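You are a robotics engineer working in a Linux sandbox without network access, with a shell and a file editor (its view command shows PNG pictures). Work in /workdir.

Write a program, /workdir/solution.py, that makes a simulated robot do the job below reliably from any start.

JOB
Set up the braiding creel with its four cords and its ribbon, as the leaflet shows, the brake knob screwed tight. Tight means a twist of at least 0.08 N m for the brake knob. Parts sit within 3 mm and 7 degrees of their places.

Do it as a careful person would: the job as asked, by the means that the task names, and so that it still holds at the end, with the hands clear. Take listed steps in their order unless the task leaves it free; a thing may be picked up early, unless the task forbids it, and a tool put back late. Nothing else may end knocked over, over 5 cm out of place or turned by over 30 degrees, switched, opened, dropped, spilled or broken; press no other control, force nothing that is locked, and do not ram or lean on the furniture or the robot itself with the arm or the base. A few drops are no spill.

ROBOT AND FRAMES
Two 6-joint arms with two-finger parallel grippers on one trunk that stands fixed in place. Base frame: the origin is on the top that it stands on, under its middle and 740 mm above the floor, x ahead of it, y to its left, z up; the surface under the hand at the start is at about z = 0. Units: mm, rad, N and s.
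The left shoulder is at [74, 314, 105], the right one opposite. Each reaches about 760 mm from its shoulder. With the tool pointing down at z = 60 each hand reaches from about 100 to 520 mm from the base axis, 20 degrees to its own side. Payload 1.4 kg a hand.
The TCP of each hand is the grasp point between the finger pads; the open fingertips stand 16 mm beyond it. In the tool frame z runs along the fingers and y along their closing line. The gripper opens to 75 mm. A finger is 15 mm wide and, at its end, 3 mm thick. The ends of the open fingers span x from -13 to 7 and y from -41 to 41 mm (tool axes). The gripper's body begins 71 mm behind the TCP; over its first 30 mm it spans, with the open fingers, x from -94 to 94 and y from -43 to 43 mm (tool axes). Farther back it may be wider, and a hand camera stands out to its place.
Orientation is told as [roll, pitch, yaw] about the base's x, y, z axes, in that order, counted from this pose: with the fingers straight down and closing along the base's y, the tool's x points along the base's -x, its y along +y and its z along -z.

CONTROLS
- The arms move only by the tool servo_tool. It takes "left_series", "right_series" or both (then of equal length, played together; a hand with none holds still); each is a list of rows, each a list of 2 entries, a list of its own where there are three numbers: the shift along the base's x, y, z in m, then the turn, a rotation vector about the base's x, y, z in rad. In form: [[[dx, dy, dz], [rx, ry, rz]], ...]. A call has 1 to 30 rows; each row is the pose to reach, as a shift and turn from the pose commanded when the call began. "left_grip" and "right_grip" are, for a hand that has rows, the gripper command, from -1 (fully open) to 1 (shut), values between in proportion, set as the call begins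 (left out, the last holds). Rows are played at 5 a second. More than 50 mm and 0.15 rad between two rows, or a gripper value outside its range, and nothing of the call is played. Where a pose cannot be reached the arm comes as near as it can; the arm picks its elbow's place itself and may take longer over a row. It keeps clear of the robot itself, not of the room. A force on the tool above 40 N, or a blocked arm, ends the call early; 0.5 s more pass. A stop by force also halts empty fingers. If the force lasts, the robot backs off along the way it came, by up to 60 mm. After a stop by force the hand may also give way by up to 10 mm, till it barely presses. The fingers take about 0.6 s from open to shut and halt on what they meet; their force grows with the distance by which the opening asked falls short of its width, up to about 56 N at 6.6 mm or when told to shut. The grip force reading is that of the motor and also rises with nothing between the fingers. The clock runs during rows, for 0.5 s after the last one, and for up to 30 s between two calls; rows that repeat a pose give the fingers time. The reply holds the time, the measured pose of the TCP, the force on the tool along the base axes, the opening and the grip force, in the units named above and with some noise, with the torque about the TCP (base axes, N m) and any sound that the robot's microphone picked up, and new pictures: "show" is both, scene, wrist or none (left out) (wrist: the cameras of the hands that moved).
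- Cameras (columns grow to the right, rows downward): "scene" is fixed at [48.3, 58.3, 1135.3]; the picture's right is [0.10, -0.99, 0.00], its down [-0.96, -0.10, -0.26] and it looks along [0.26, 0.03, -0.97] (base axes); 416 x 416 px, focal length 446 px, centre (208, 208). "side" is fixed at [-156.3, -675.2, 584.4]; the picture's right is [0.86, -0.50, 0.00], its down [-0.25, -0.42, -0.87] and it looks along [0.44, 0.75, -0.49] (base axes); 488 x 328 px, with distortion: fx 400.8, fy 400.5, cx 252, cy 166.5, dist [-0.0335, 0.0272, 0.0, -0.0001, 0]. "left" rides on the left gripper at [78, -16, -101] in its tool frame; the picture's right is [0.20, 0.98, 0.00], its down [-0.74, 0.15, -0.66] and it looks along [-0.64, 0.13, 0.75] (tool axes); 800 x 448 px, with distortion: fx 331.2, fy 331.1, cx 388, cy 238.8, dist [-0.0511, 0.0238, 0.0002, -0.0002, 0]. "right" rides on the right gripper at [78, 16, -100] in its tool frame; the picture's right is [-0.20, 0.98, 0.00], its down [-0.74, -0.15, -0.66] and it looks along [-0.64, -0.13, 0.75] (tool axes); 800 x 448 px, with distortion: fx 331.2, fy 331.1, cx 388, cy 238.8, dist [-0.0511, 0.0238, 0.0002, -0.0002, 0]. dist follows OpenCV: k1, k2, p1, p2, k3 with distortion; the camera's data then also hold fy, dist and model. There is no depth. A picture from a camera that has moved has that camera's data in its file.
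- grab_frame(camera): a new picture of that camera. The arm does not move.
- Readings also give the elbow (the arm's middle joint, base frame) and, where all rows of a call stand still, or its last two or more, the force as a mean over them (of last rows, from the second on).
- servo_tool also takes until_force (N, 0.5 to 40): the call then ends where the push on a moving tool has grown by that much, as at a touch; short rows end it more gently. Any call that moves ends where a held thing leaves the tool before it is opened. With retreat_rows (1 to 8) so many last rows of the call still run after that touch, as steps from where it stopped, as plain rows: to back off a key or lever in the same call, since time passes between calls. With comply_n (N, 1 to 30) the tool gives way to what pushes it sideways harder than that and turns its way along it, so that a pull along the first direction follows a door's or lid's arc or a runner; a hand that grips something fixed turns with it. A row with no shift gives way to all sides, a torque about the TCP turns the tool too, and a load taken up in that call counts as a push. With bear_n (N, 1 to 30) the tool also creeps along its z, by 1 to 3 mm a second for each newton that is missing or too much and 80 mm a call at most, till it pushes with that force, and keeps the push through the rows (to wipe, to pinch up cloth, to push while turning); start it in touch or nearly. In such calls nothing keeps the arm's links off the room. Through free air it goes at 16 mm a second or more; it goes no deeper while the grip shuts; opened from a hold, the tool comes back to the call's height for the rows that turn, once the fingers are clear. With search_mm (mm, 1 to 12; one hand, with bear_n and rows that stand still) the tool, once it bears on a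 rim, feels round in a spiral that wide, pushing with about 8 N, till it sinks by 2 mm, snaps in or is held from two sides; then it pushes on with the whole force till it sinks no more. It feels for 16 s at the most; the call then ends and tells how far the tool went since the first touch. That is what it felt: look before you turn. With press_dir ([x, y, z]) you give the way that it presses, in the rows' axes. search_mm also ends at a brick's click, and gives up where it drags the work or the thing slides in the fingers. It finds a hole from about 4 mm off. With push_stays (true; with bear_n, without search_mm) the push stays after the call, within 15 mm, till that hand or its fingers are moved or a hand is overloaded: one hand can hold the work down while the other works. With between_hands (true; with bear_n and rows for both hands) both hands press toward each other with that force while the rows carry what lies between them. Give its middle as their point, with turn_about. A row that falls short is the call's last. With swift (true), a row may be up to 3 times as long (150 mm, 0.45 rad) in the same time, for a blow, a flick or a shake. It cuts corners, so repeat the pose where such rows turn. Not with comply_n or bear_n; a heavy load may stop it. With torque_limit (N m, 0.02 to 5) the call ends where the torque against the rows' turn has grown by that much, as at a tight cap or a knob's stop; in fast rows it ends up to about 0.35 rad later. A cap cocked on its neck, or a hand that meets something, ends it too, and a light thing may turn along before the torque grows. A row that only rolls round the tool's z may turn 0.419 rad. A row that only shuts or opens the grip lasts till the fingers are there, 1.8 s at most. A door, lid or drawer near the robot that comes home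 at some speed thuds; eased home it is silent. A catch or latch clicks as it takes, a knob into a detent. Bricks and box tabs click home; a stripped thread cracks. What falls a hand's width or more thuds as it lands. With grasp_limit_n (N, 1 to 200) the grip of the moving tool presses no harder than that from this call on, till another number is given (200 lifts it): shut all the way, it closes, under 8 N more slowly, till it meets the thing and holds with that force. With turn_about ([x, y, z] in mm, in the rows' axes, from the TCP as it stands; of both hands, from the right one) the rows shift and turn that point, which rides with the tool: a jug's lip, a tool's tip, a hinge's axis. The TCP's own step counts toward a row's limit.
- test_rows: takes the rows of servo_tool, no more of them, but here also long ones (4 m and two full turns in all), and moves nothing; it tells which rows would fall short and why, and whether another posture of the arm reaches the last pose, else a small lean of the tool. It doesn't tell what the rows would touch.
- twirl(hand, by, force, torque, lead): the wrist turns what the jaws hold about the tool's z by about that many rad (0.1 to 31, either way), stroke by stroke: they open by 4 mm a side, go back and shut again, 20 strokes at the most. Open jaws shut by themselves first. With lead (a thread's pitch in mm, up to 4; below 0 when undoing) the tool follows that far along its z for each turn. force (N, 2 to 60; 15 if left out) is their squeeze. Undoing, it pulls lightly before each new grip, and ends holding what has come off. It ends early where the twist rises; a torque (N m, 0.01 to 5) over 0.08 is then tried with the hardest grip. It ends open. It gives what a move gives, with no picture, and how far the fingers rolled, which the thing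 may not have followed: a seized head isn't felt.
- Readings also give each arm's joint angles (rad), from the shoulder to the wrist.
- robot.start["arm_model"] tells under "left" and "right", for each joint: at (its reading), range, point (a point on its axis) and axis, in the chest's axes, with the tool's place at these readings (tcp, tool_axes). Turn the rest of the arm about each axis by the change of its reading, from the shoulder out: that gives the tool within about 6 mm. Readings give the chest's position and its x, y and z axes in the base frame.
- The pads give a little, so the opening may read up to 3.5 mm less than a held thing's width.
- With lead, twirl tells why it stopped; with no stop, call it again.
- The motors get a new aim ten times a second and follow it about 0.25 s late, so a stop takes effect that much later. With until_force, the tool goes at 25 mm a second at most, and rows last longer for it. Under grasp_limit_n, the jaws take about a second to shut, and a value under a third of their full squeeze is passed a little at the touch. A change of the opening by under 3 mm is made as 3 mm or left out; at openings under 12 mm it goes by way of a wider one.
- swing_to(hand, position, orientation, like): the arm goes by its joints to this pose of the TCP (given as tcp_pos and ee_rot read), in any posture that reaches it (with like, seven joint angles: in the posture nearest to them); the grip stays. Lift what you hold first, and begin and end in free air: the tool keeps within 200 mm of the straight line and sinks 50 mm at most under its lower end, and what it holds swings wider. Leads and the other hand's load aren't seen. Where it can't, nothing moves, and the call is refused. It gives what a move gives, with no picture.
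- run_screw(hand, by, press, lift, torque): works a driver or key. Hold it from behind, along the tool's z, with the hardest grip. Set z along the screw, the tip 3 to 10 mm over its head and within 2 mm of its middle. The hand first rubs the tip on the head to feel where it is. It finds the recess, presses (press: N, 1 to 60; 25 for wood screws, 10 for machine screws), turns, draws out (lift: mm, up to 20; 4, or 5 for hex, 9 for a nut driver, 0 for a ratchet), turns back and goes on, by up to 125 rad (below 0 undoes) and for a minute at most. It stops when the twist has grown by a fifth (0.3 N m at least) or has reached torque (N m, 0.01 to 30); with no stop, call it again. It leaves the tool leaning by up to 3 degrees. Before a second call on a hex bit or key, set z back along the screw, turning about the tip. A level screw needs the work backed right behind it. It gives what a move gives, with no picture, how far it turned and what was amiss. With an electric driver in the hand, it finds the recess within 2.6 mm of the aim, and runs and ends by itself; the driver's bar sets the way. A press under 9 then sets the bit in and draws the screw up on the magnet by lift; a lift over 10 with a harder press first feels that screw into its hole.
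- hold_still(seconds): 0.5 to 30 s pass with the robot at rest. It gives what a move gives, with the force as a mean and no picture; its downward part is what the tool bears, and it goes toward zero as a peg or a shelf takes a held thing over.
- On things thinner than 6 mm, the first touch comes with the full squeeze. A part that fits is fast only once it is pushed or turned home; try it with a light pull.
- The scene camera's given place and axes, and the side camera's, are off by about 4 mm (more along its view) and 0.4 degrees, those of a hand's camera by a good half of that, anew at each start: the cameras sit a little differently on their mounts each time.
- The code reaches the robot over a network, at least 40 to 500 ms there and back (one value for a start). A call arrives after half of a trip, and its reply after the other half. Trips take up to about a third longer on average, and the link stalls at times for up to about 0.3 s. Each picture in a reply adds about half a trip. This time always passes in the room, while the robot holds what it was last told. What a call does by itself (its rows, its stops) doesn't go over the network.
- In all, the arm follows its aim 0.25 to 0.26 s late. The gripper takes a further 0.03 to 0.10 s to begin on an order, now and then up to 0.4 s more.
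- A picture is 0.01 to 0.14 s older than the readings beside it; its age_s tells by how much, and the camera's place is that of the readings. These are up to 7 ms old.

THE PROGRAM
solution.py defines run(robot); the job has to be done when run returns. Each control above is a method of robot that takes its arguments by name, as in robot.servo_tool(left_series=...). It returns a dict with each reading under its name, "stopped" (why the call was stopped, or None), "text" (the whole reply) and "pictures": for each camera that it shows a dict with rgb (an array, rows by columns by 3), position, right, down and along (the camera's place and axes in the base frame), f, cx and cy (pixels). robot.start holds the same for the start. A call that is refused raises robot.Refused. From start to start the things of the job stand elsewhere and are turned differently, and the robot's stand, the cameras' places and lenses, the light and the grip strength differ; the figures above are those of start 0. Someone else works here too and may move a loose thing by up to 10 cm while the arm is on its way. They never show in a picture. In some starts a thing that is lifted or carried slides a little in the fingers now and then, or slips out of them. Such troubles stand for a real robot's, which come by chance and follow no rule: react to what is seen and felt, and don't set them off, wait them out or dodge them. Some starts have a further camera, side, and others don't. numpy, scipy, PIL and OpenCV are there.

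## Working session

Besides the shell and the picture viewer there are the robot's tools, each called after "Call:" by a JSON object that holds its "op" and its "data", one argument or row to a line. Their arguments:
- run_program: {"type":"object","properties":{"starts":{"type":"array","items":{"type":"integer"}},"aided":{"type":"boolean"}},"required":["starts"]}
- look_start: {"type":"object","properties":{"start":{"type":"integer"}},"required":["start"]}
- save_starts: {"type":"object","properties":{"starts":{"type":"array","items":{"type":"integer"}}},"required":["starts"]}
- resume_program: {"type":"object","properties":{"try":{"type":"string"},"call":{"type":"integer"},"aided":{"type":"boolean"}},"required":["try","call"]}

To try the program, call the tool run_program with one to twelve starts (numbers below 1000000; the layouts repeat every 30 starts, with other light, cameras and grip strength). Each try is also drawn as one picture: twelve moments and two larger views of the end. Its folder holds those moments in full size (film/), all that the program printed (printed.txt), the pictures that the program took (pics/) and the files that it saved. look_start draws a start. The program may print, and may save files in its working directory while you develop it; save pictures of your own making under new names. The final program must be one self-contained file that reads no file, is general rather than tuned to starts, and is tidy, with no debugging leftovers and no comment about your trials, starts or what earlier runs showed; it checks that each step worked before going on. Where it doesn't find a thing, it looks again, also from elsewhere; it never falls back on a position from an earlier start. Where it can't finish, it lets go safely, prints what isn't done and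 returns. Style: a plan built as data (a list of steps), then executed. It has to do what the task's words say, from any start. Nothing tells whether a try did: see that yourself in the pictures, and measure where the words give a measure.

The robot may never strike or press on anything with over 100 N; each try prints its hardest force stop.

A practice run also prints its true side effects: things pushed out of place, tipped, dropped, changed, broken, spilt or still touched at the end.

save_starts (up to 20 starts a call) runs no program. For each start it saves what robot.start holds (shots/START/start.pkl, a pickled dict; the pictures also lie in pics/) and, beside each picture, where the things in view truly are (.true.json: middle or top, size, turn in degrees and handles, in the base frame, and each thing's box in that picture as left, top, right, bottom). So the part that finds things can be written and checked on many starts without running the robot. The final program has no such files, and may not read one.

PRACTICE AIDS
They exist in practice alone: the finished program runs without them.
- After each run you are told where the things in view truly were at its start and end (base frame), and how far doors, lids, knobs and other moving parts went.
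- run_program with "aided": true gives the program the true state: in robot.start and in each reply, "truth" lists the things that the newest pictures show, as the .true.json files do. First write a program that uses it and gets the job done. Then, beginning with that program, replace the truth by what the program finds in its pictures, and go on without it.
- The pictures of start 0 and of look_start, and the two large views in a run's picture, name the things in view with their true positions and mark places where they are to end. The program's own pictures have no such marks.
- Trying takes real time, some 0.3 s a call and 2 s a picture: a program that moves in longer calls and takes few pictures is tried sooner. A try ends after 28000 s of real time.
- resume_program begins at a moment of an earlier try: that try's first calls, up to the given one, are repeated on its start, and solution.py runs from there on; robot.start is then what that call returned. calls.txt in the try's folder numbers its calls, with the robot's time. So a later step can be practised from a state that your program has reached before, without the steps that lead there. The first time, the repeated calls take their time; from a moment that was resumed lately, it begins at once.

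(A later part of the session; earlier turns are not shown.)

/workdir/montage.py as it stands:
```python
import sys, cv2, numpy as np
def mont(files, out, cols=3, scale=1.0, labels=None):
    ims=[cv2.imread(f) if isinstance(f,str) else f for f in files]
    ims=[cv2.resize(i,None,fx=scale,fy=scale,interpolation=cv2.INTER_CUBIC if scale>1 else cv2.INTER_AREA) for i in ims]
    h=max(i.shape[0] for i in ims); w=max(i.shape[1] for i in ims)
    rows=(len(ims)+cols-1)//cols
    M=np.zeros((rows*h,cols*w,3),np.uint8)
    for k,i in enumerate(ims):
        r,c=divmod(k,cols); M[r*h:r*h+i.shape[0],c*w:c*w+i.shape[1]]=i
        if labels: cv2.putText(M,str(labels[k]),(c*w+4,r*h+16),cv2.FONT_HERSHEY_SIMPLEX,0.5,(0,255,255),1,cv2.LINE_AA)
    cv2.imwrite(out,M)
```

Call:
{"op": "run_program", "data": {
  "starts": [481,482,483,485,486,487],
  "aided": false
}}

```text
start 481: the program ran to its end; ended at 891 s after 427 calls; force stops 0; side effects: none; picture: runs/061_start481/film.png
truly, at the start (base frame, mm): creel base middle [340.0, 160.0, 61.0], turned 0.0 degrees; creel spindle middle [380.0, 360.0, 52.0], turned -90.0 degrees; cord bobbin middle [412.0, 479.0, 34.0], turned 107.0 degrees; creel spindle middle [379.0, 268.0, 51.0], turned -69.0 degrees; cord bobbin middle [204.0, 355.0, 34.0], turned 113.0 degrees; creel spindle middle [481.0, 446.0, 51.0], turned 150.0 degrees; cord bobbin middle [278.0, 449.0, 34.0], turned -174.0 degrees; creel spindle middle [360.0, 42.0, 51.0], turned 120.0 degrees; cord bobbin middle [295.0, 300.0, 34.0], turned -90.0 degrees; ribbon bobbin middle [452.0, -292.0, 18.0], turned -42.0 degrees; brake disc middle [242.0, -262.0, 15.0], turned 12.0 degrees; guide comb middle [410.0, -175.0, 36.0], turned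 -90.0 degrees; brake knob middle [303.0, -311.0, 20.0], turned -46.0 degrees; napkin middle [275.0, 663.0, 19.0], its own corners [[280.0, 776.0, 1.0], [317.0, 684.0, 1.0], [235.0, 569.0, 1.0], [190.0, 722.0, 1.0]], 33% lying open; blue work board middle [340.0, 100.0, 13.0], turned -90.0 degrees; leaflet middle [622.0, 85.0, 133.0], turned -87.0 degrees
truly, at the end (base frame, mm): creel base middle [340.0, 160.0, 61.0], turned 0.0 degrees; creel spindle middle [452.0, 149.0, 59.0], turned -120.0 degrees; cord bobbin middle [274.0, 200.0, 68.0], turned 56.0 degrees; creel spindle middle [406.0, 200.0, 59.0], turned -87.0 degrees; cord bobbin middle [227.0, 149.0, 68.0], turned 106.0 degrees; creel spindle middle [227.0, 149.0, 59.0], turned 90.0 degrees; cord bobbin middle [406.0, 200.0, 68.0], turned 129.0 degrees; creel spindle middle [274.0, 200.0, 59.0], turned 135.0 degrees; cord bobbin middle [453.0, 149.0, 68.0], turned -104.0 degrees; ribbon bobbin middle [340.0, 175.0, 82.0], turned -29.0 degrees; brake disc middle [339.0, 176.0, 97.0], turned 31.0 degrees; guide comb middle [339.0, 107.0, 60.0], turned -180.0 degrees; brake knob middle [340.0, 175.0, 113.0], turned 67.0 degrees; napkin middle [275.0, 663.0, 19.0], its own corners [[280.0, 776.0, 1.0], [317.0, 684.0, 1.0], [235.0, 569.0, 1.0], [190.0, 722.0, 1.0]], 33% lying open
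The creel is set up.

start 482: the program ran to its end; ended at 1031 s after 469 calls; force stops 0; side effects: none; picture: runs/061_start482/film.png
truly, at the start (base frame, mm): creel base middle [340.0, 160.0, 61.0], turned 0.0 degrees; creel spindle middle [380.0, 360.0, 52.0], turned -90.0 degrees; cord bobbin middle [486.0, 447.0, 34.0], turned 88.0 degrees; creel spindle middle [427.0, 267.0, 51.0], turned 160.0 degrees; cord bobbin middle [262.0, 453.0, 34.0], turned 43.0 degrees; creel spindle middle [482.0, 358.0, 51.0], turned -170.0 degrees; cord bobbin middle [300.0, 385.0, 34.0], turned -90.0 degrees; creel spindle middle [384.0, 261.0, 51.0], turned -16.0 degrees; cord bobbin middle [267.0, 321.0, 34.0], turned -100.0 degrees; ribbon bobbin middle [252.0, -155.0, 18.0], turned 77.0 degrees; brake disc middle [456.0, -263.0, 15.0], turned 85.0 degrees; guide comb middle [410.0, -175.0, 36.0], turned -90.0 degrees; brake knob middle [359.0, -135.0, 20.0], turned -34.0 degrees; napkin middle [275.0, 663.0, 19.0], its own corners [[280.0, 776.0, 1.0], [317.0, 684.0, 1.0], [235.0, 569.0, 1.0], [190.0, 722.0, 1.0]], 33% lying open; blue work board middle [340.0, 100.0, 13.0], turned -90.0 degrees; leaflet middle [622.0, 87.0, 133.0], turned -91.0 degrees
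truly, at the end (base frame, mm): creel base middle [339.0, 161.0, 61.0], turned 0.0 degrees; creel spindle middle [227.0, 149.0, 59.0], turned -143.0 degrees; cord bobbin middle [451.0, 149.0, 68.0], turned 53.0 degrees; creel spindle middle [452.0, 149.0, 59.0], turned 152.0 degrees; cord bobbin middle [405.0, 201.0, 68.0], turned -7.0 degrees; creel spindle middle [406.0, 201.0, 59.0], turned 162.0 degrees; cord bobbin middle [275.0, 200.0, 68.0], turned -135.0 degrees; creel spindle middle [274.0, 200.0, 59.0], turned -34.0 degrees; cord bobbin middle [227.0, 149.0, 68.0], turned -120.0 degrees; ribbon bobbin middle [340.0, 175.0, 82.0], turned 99.0 degrees; brake disc middle [340.0, 176.0, 97.0], turned 141.0 degrees; guide comb middle [340.0, 107.0, 60.0], turned -180.0 degrees; brake knob middle [339.0, 176.0, 113.0], turned 53.0 degrees; napkin middle [275.0, 663.0, 19.0], its own corners [[280.0, 776.0, 1.0], [317.0, 684.0, 1.0], [235.0, 569.0, 1.0], [190.0, 722.0, 1.0]], 33% lying open; blue work board middle [340.0, 100.0, 13.0], turned -90.0 degrees
The creel is set up.

start 483: the program ran to its end; ended at 1389 s after 555 calls; force stops 0; side effects: none; picture: runs/061_start483/film.png
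truly, at the start (base frame, mm): creel base middle [375.0, 104.0, 61.0], turned 2.0 degrees; creel spindle middle [593.0, 439.0, 10.0], turned 58.0 degrees; cord bobbin middle [458.0, 442.0, 34.0], turned 62.0 degrees; creel spindle middle [378.0, 235.0, 51.0], turned 100.0 degrees; cord bobbin middle [269.0, 429.0, 34.0], turned -82.0 degrees; creel spindle middle [543.0, 359.0, 42.0], turned 31.0 degrees; cord bobbin middle [241.0, 280.0, 34.0], turned 116.0 degrees; creel spindle middle [455.0, -14.0, 51.0], turned 14.0 degrees; cord bobbin middle [316.0, 276.0, 34.0], turned 39.0 degrees; ribbon bobbin middle [445.0, -324.0, 18.0], turned 3.0 degrees; brake disc middle [338.0, -326.0, 15.0], turned -30.0 degrees; guide comb middle [457.0, -228.0, 36.0], turned -88.0 degrees; brake knob middle [426.0, -260.0, 20.0], turned -88.0 degrees; blue work board middle [377.0, 44.0, 13.0], turned -88.0 degrees; napkin middle [325.0, 613.0, 19.0], its own corners [[330.0, 726.0, 1.0], [367.0, 634.0, 1.0], [284.0, 519.0, 1.0], [240.0, 672.0, 1.0]], 33% lying open; leaflet middle [677.0, 45.0, 133.0], turned -90.0 degrees
truly, at the end (base frame, mm): creel base middle [375.0, 105.0, 61.0], turned 2.0 degrees; creel spindle middle [263.0, 89.0, 59.0], turned -179.0 degrees; cord bobbin middle [439.0, 148.0, 68.0], turned 34.0 degrees; creel spindle middle [439.0, 148.0, 59.0], turned 86.0 degrees; cord bobbin middle [308.0, 143.0, 68.0], turned -133.0 degrees; creel spindle middle [487.0, 97.0, 59.0], turned -11.0 degrees; cord bobbin middle [264.0, 89.0, 68.0], turned 32.0 degrees; cord bobbin middle [486.0, 97.0, 68.0], turned 4.0 degrees; ribbon bobbin middle [375.0, 121.0, 82.0], turned 4.0 degrees; brake disc middle [375.0, 119.0, 97.0], turned 51.0 degrees; guide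 comb middle [377.0, 52.0, 60.0], turned -178.0 degrees; brake knob middle [374.0, 120.0, 113.0], turned -12.0 degrees; napkin middle [325.0, 613.0, 19.0], its own corners [[330.0, 726.0, 1.0], [367.0, 634.0, 1.0], [284.0, 519.0, 1.0], [240.0, 672.0, 1.0]], 33% lying open
Looking again: the left arm was stopped: stopped in row 5 (left hand): the held thing left the tool; the commanded pose is now the measured one
The creel is set up.

start 485: the program ran to its end; ended at 1152 s after 521 calls; force stops 0; side effects: none; picture: runs/061_start485/film.png
truly, at the start (base frame, mm): creel base middle [390.0, 110.0, 61.0], turned 0.0 degrees; creel spindle middle [503.0, 351.0, 51.0], turned 12.0 degrees; cord bobbin middle [486.0, 501.0, 31.0], turned 125.0 degrees; creel spindle middle [430.0, 250.0, 52.0], turned -90.0 degrees; cord bobbin middle [360.0, 427.0, 34.0], turned -23.0 degrees; creel spindle middle [566.0, 296.0, 42.0], turned -75.0 degrees; cord bobbin middle [281.0, 383.0, 34.0], turned -122.0 degrees; creel spindle middle [433.0, 209.0, 51.0], turned -94.0 degrees; cord bobbin middle [379.0, 250.0, 34.0], turned -13.0 degrees; ribbon bobbin middle [294.0, -252.0, 18.0], turned -26.0 degrees; brake disc middle [374.0, -237.0, 15.0], turned -114.0 degrees; guide comb middle [460.0, -225.0, 36.0], turned -90.0 degrees; brake knob middle [305.0, -383.0, 20.0], turned 109.0 degrees; napkin middle [325.0, 613.0, 19.0], its own corners [[330.0, 726.0, 1.0], [367.0, 634.0, 1.0], [285.0, 519.0, 1.0], [240.0, 672.0, 1.0]], 33% lying open; blue work board middle [390.0, 50.0, 13.0], turned -90.0 degrees; leaflet middle [678.0, 50.0, 133.0], turned -90.0 degrees
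truly, at the end (base frame, mm): creel base middle [389.0, 110.0, 61.0], turned 0.0 degrees; creel spindle middle [323.0, 151.0, 59.0], turned -20.0 degrees; cord bobbin middle [277.0, 99.0, 68.0], turned 34.0 degrees; creel spindle middle [501.0, 99.0, 59.0], turned -96.0 degrees; cord bobbin middle [501.0, 98.0, 68.0], turned -89.0 degrees; creel spindle middle [277.0, 99.0, 59.0], turned -119.0 degrees; cord bobbin middle [456.0, 150.0, 68.0], turned -174.0 degrees; creel spindle middle [456.0, 150.0, 59.0], turned -92.0 degrees; cord bobbin middle [324.0, 151.0, 68.0], turned -29.0 degrees; ribbon bobbin middle [389.0, 125.0, 82.0], turned 71.0 degrees; brake disc middle [390.0, 125.0, 97.0], turned -61.0 degrees; guide comb middle [389.0, 57.0, 60.0], turned 180.0 degrees; brake knob middle [389.0, 125.0, 113.0], turned -170.0 degrees; napkin middle [325.0, 613.0, 19.0], its own corners [[330.0, 726.0, 1.0], [367.0, 634.0, 1.0], [285.0, 519.0, 1.0], [240.0, 672.0, 1.0]], 33% lying open
Looking again: the left arm was stopped: stopped in row 4 (left hand): the held thing left the tool; the commanded pose is now the measured one
The creel is set up.

start 486: the program ran to its end; ended at 1336 s after 579 calls; force stops 0; side effects: none; picture: runs/061_start486/film.png
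truly, at the start (base frame, mm): creel base middle [340.0, 110.0, 61.0], turned 0.0 degrees; creel spindle middle [435.0, 463.0, 51.0], turned -169.0 degrees; cord bobbin middle [522.0, 398.0, 25.0], turned -172.0 degrees; creel spindle middle [435.0, 209.0, 51.0], turned 85.0 degrees; cord bobbin middle [345.0, 435.0, 34.0], turned 177.0 degrees; creel spindle middle [457.0, 377.0, 51.0], turned -3.0 degrees; cord bobbin middle [254.0, 372.0, 34.0], turned -65.0 degrees; creel spindle middle [462.0, -41.0, 51.0], turned 180.0 degrees; cord bobbin middle [314.0, 260.0, 34.0], turned 78.0 degrees; ribbon bobbin middle [298.0, -253.0, 18.0], turned 90.0 degrees; brake disc middle [313.0, -356.0, 15.0], turned -123.0 degrees; guide comb middle [410.0, -225.0, 36.0], turned -90.0 degrees; brake knob middle [478.0, -221.0, 20.0], turned 66.0 degrees; napkin middle [275.0, 613.0, 19.0], its own corners [[280.0, 726.0, 1.0], [317.0, 634.0, 1.0], [235.0, 519.0, 1.0], [190.0, 672.0, 1.0]], 33% lying open; blue work board middle [340.0, 50.0, 13.0], turned -90.0 degrees; leaflet middle [624.0, 29.0, 133.0], turned -92.0 degrees
truly, at the end (base frame, mm): creel base middle [339.0, 111.0, 61.0], turned 0.0 degrees; creel spindle middle [451.0, 99.0, 59.0], turned 134.0 degrees; cord bobbin middle [451.0, 99.0, 68.0], turned 139.0 degrees; creel spindle middle [273.0, 151.0, 59.0], turned 61.0 degrees; cord bobbin middle [228.0, 98.0, 68.0], turned 102.0 degrees; creel spindle middle [406.0, 151.0, 59.0], turned -50.0 degrees; cord bobbin middle [273.0, 152.0, 68.0], turned -118.0 degrees; creel spindle middle [227.0, 98.0, 59.0], turned -160.0 degrees; cord bobbin middle [405.0, 151.0, 68.0], turned 67.0 degrees; ribbon bobbin middle [341.0, 126.0, 82.0], turned 101.0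 degrees; brake disc middle [341.0, 125.0, 97.0], turned -46.0 degrees; guide comb middle [339.0, 58.0, 60.0], turned 180.0 degrees; brake knob middle [339.0, 126.0, 113.0], turned -57.0 degrees; napkin middle [275.0, 613.0, 19.0], its own corners [[280.0, 726.0, 1.0], [317.0, 634.0, 1.0], [235.0, 519.0, 1.0], [190.0, 672.0, 1.0]], 33% lying open
Looking again: the brake disc is not where it was
Looking again: the left arm was stopped: stopped in row 7 (left hand): the held thing left the tool; the commanded pose is now the measured one
Looking again: the brake knob did not stay where it was put
The creel is set up.

start 487: the program ran to its end; ended at 1227 s after 543 calls; force stops 0; side effects: none; picture: runs/061_start487/film.png
truly, at the start (base frame, mm): creel base middle [340.0, 160.0, 61.0], turned 0.0 degrees; creel spindle middle [446.0, 493.0, 51.0], turned 20.0 degrees; cord bobbin middle [524.0, 362.0, 25.0], turned -162.0 degrees; creel spindle middle [395.0, 265.0, 51.0], turned -173.0 degrees; cord bobbin middle [222.0, 370.0, 34.0], turned -15.0 degrees; creel spindle middle [391.0, 440.0, 19.0], turned -178.0 degrees; cord bobbin middle [262.0, 449.0, 34.0], turned 34.0 degrees; creel spindle middle [377.0, 49.0, 51.0], turned 151.0 degrees; cord bobbin middle [304.0, 325.0, 34.0], turned 151.0 degrees; ribbon bobbin middle [267.0, -317.0, 18.0], turned 0.0 degrees; brake disc middle [423.0, -272.0, 15.0], turned 161.0 degrees; guide comb middle [410.0, -175.0, 36.0], turned -90.0 degrees; brake knob middle [274.0, -229.0, 20.0], turned -73.0 degrees; blue work board middle [340.0, 100.0, 13.0], turned -90.0 degrees; leaflet middle [615.0, 100.0, 133.0], turned -90.0 degrees; purple work board middle [500.0, 165.0, -182.0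], turned -90.0 degrees
truly, at the end (base frame, mm): creel base middle [340.0, 160.0, 61.0], turned 0.0 degrees; creel spindle middle [273.0, 200.0, 59.0], turned -42.0 degrees; cord bobbin middle [227.0, 148.0, 68.0], turned 163.0 degrees; creel spindle middle [406.0, 200.0, 59.0], turned 172.0 degrees; cord bobbin middle [272.0, 201.0, 68.0], turned -108.0 degrees; creel spindle middle [227.0, 148.0, 59.0], turned -112.0 degrees; cord bobbin middle [407.0, 200.0, 68.0], turned -14.0 degrees; creel spindle middle [452.0, 148.0, 59.0], turned 167.0 degrees; cord bobbin middle [452.0, 149.0, 68.0], turned 132.0 degrees; ribbon bobbin middle [339.0, 175.0, 82.0], turned 82.0 degrees; brake disc middle [341.0, 175.0, 97.0], turned -137.0 degrees; guide comb middle [340.0, 107.0, 60.0], turned -180.0 degrees; brake knob middle [340.0, 175.0, 113.0], turned 15.0 degrees; napkin middle [275.0, 663.0, 19.0], its own corners [[280.0, 776.0, 1.0], [317.0, 684.0, 1.0], [235.0, 569.0, 1.0], [190.0, 722.0, 1.0]], 33% lying open
Looking again: the brake knob is not where it was
The creel is set up.
```

```bash
cd /workdir && md5sum solution.py && ls runs/060_start475 && head -5 runs/060_start475/calls.txt && grep -c "" runs/060_start475/calls.txt
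```

```text
963dc265a6694e0f47cafa116b13804c  solution.py
calls.txt
film
film.png
pics
printed.txt
solution.py
1 4.4 s servo_tool
2 5.7 s servo_tool
3 6.5 s swing_to
4 7.4 s swing_to
5 10.5 s servo_tool
717
```

View /workdir/runs/061_start483/film.png

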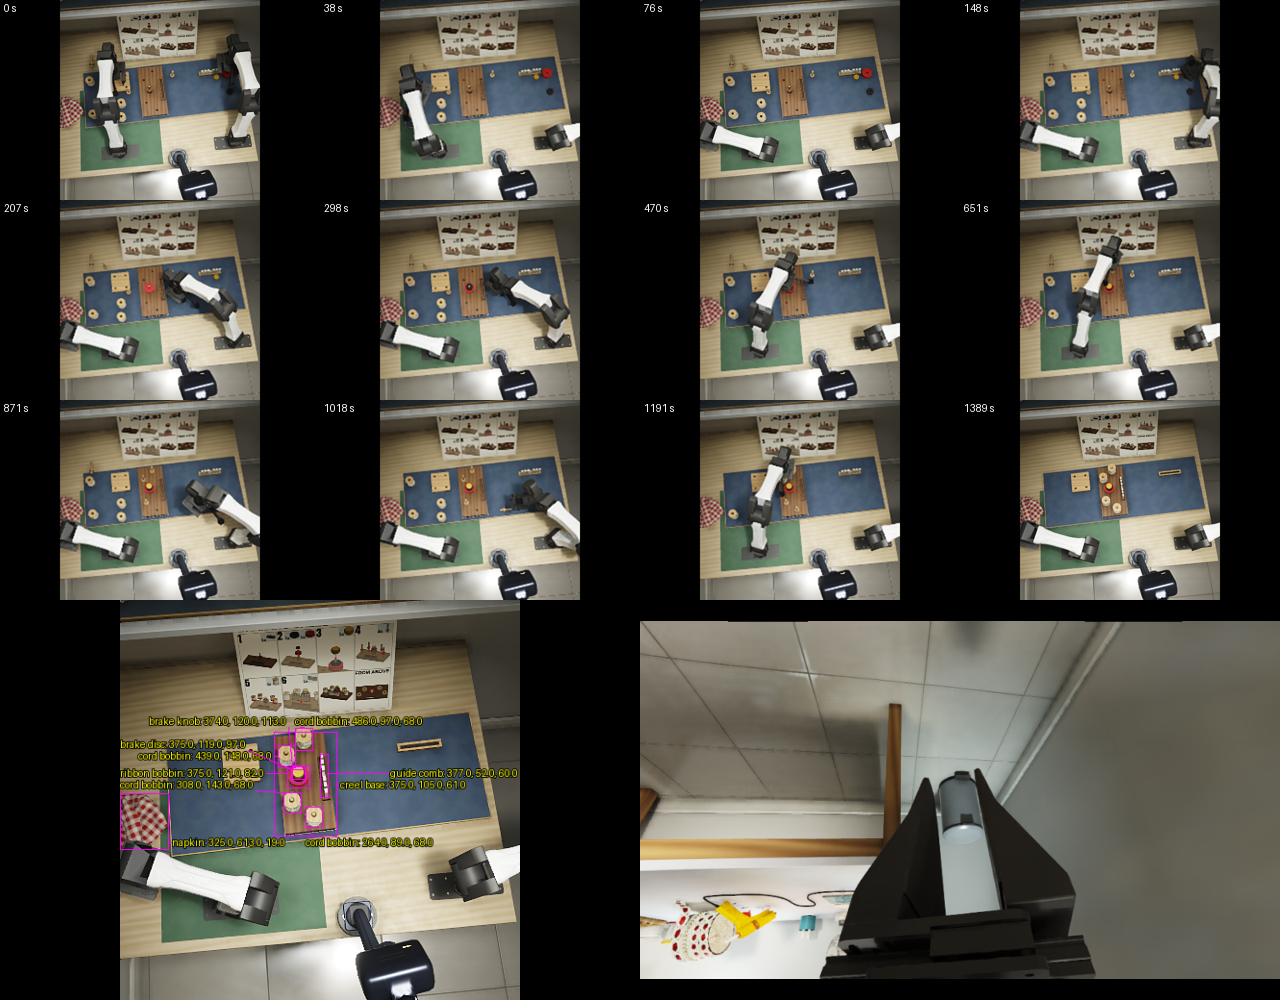

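```bash
cd /workdir && cmp solution.py bak/final_060.py && cmp solution.py runs/061_start487/solution.py && echo "same file" && python - <<'EOF'
import glob,os,cv2
from montage import mont
ims=[]
for d in sorted(glob.glob('runs/06[01]_*')):
    F=sorted((f for f in glob.glob(d+'/pics/*.png') if f.endswith(('left.png','right.png'))),key=lambda f:int(os.path.basename(f).split('_')[0]))
    im=cv2.imread(F[-2])[::-1,::-1].copy(); im=cv2.resize(im,None,fx=.66,fy=.66,interpolation=cv2.INTER_AREA)
    cv2.putText(im,d[-3:],(4,18),0,.6,(0,255,255),2); ims.append(im)
mont(ims,'v/a.png',3)
EOF
for d in runs/06[01]_*; do echo "$d slips $(grep -c 'left the tool' $d/printed.txt) moved $(grep -c 'not where' $d/printed.txt) putdown $(grep -c 'did not stay' $d/printed.txt) | $(tail -n1 $d/printed.txt)"; done
```

```text
same file
runs/060_start475 slips 2 moved 0 putdown 1 | The creel is set up.
runs/060_start476 slips 1 moved 0 putdown 0 | The creel is set up.
runs/060_start477 slips 0 moved 0 putdown 0 | The creel is set up.
runs/060_start478 slips 0 moved 0 putdown 0 | The creel is set up.
runs/060_start479 slips 0 moved 0 putdown 0 | The creel is set up.
runs/060_start480 slips 0 moved 0 putdown 0 | The creel is set up.
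runs/061_start481 slips 0 moved 0 putdown 0 | The creel is set up.
runs/061_start482 slips 0 moved 0 putdown 0 | The creel is set up.
runs/061_start483 slips 1 moved 0 putdown 0 | The creel is set up.
runs/061_start485 slips 1 moved 0 putdown 0 | The creel is set up.
runs/061_start486 slips 1 moved 1 putdown 1 | The creel is set up.
runs/061_start487 slips 0 moved 1 putdown 0 | The creel is set up.
```

View /workdir/v/a.png

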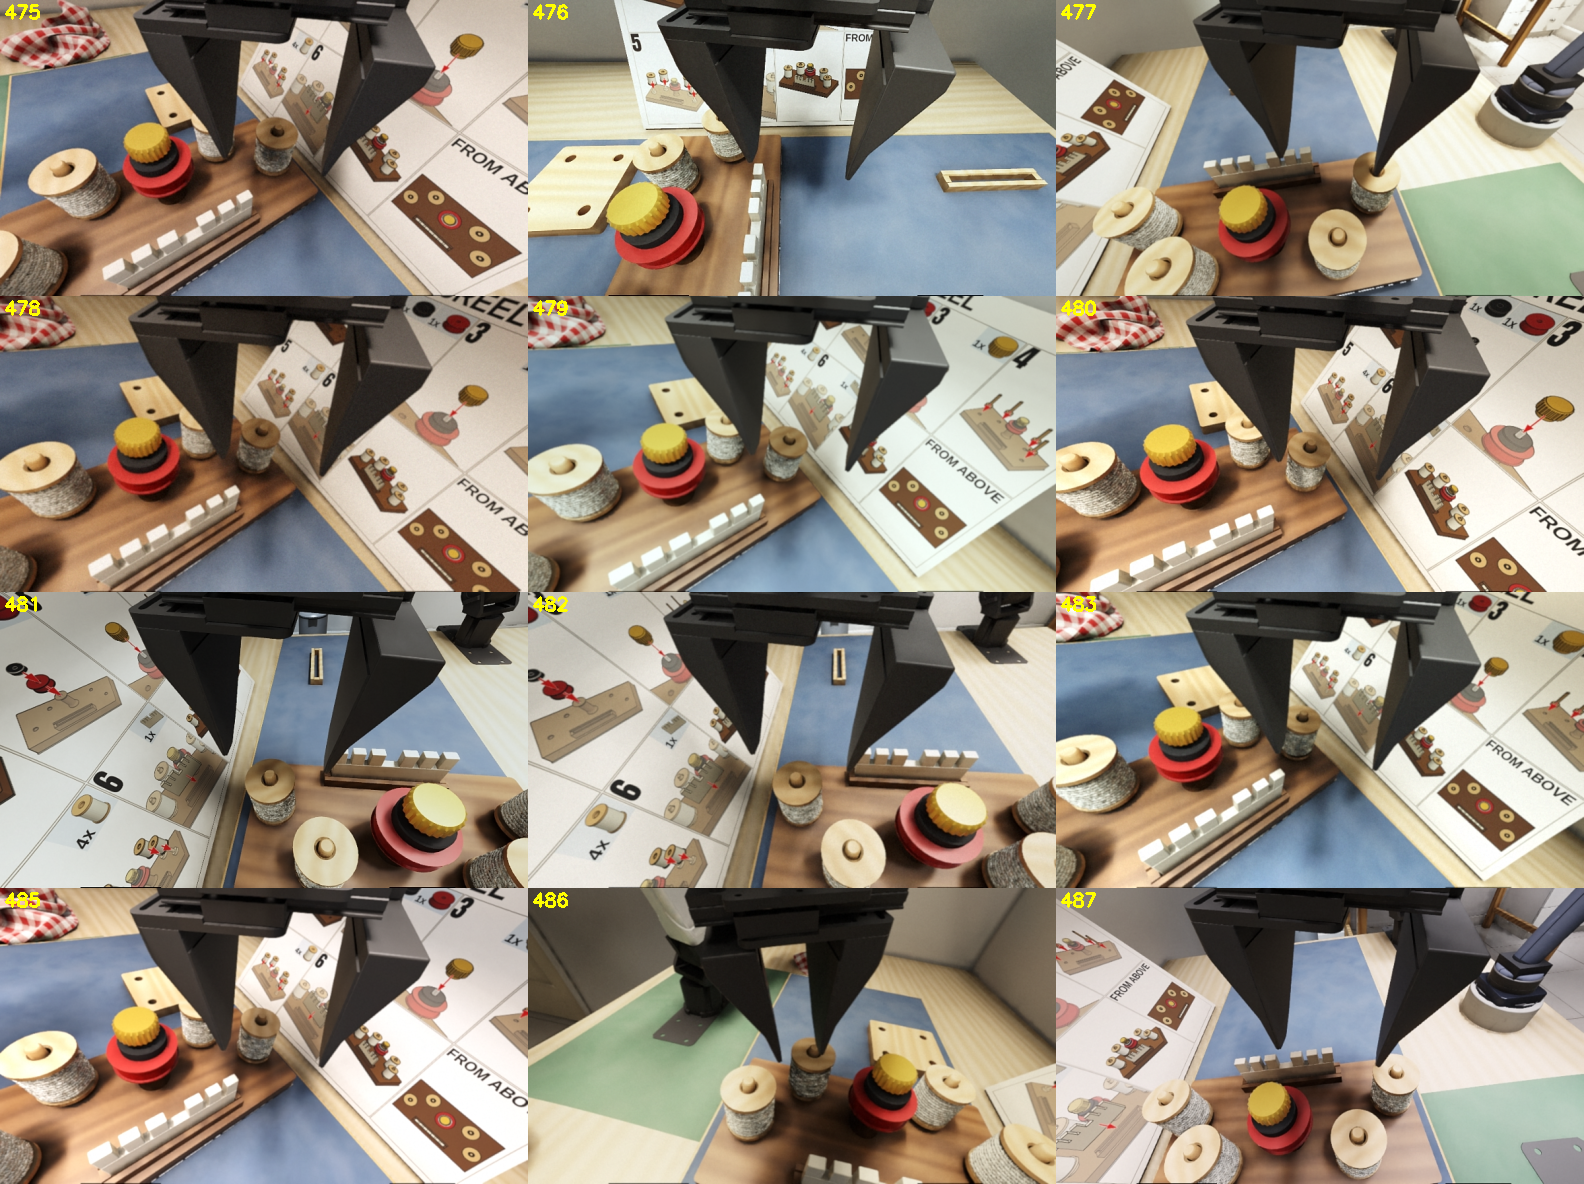

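```bash
cd /workdir && md5sum solution.py bak/final_060.py && wc -l solution.py && python3 -c "import ast;ast.parse(open('solution.py').read());print('parses')" && grep -nE "open\(|pickle|np\.load|imread|imwrite|truth|\.save\(" solution.py | head -20; sed -n 1,40p solution.py
```

```text
963dc265a6694e0f47cafa116b13804c  solution.py
963dc265a6694e0f47cafa116b13804c  bak/final_060.py
1857 solution.py
parses
"""Sets up the braiding creel as its leaflet shows.

The arms' readings are a few degrees off, so every fine move is guided by the hand's camera:
edge models of the creel, of the parts and of the fingers are fitted to its pictures.
Lengths are in mm, angles in rad, poses are 4 x 4 matrices in the creel's frame:
its origin is on the table under the middle of the base, x runs along the base, z up.
"""
from collections import Counter
from contextlib import suppress
from copy import copy
from dataclasses import dataclass, replace
from functools import cache
from itertools import accumulate, product

import cv2
import numpy as np
from scipy.spatial import ConvexHull
from scipy.spatial.distance import cdist
from scipy.spatial.transform import Rotation

X, Y, Z = np.eye(3)
TOOL_DOWN = np.diag([-1.0, 1.0, -1.0])


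class Trouble(Exception):
    """A step did not work out."""


class Stop(Trouble):
    """The robot ended a move early."""


# ---------------------------------------------------------------- poses

def unit(v):
    return v / np.maximum(np.linalg.norm(v, axis=-1, keepdims=True), 1e-9)


def cross(a, b):
    return a[..., [1, 2, 0]] * b[..., [2, 0, 1]] - a[..., [2, 0, 1]] * b[..., [1, 2, 0]]
```

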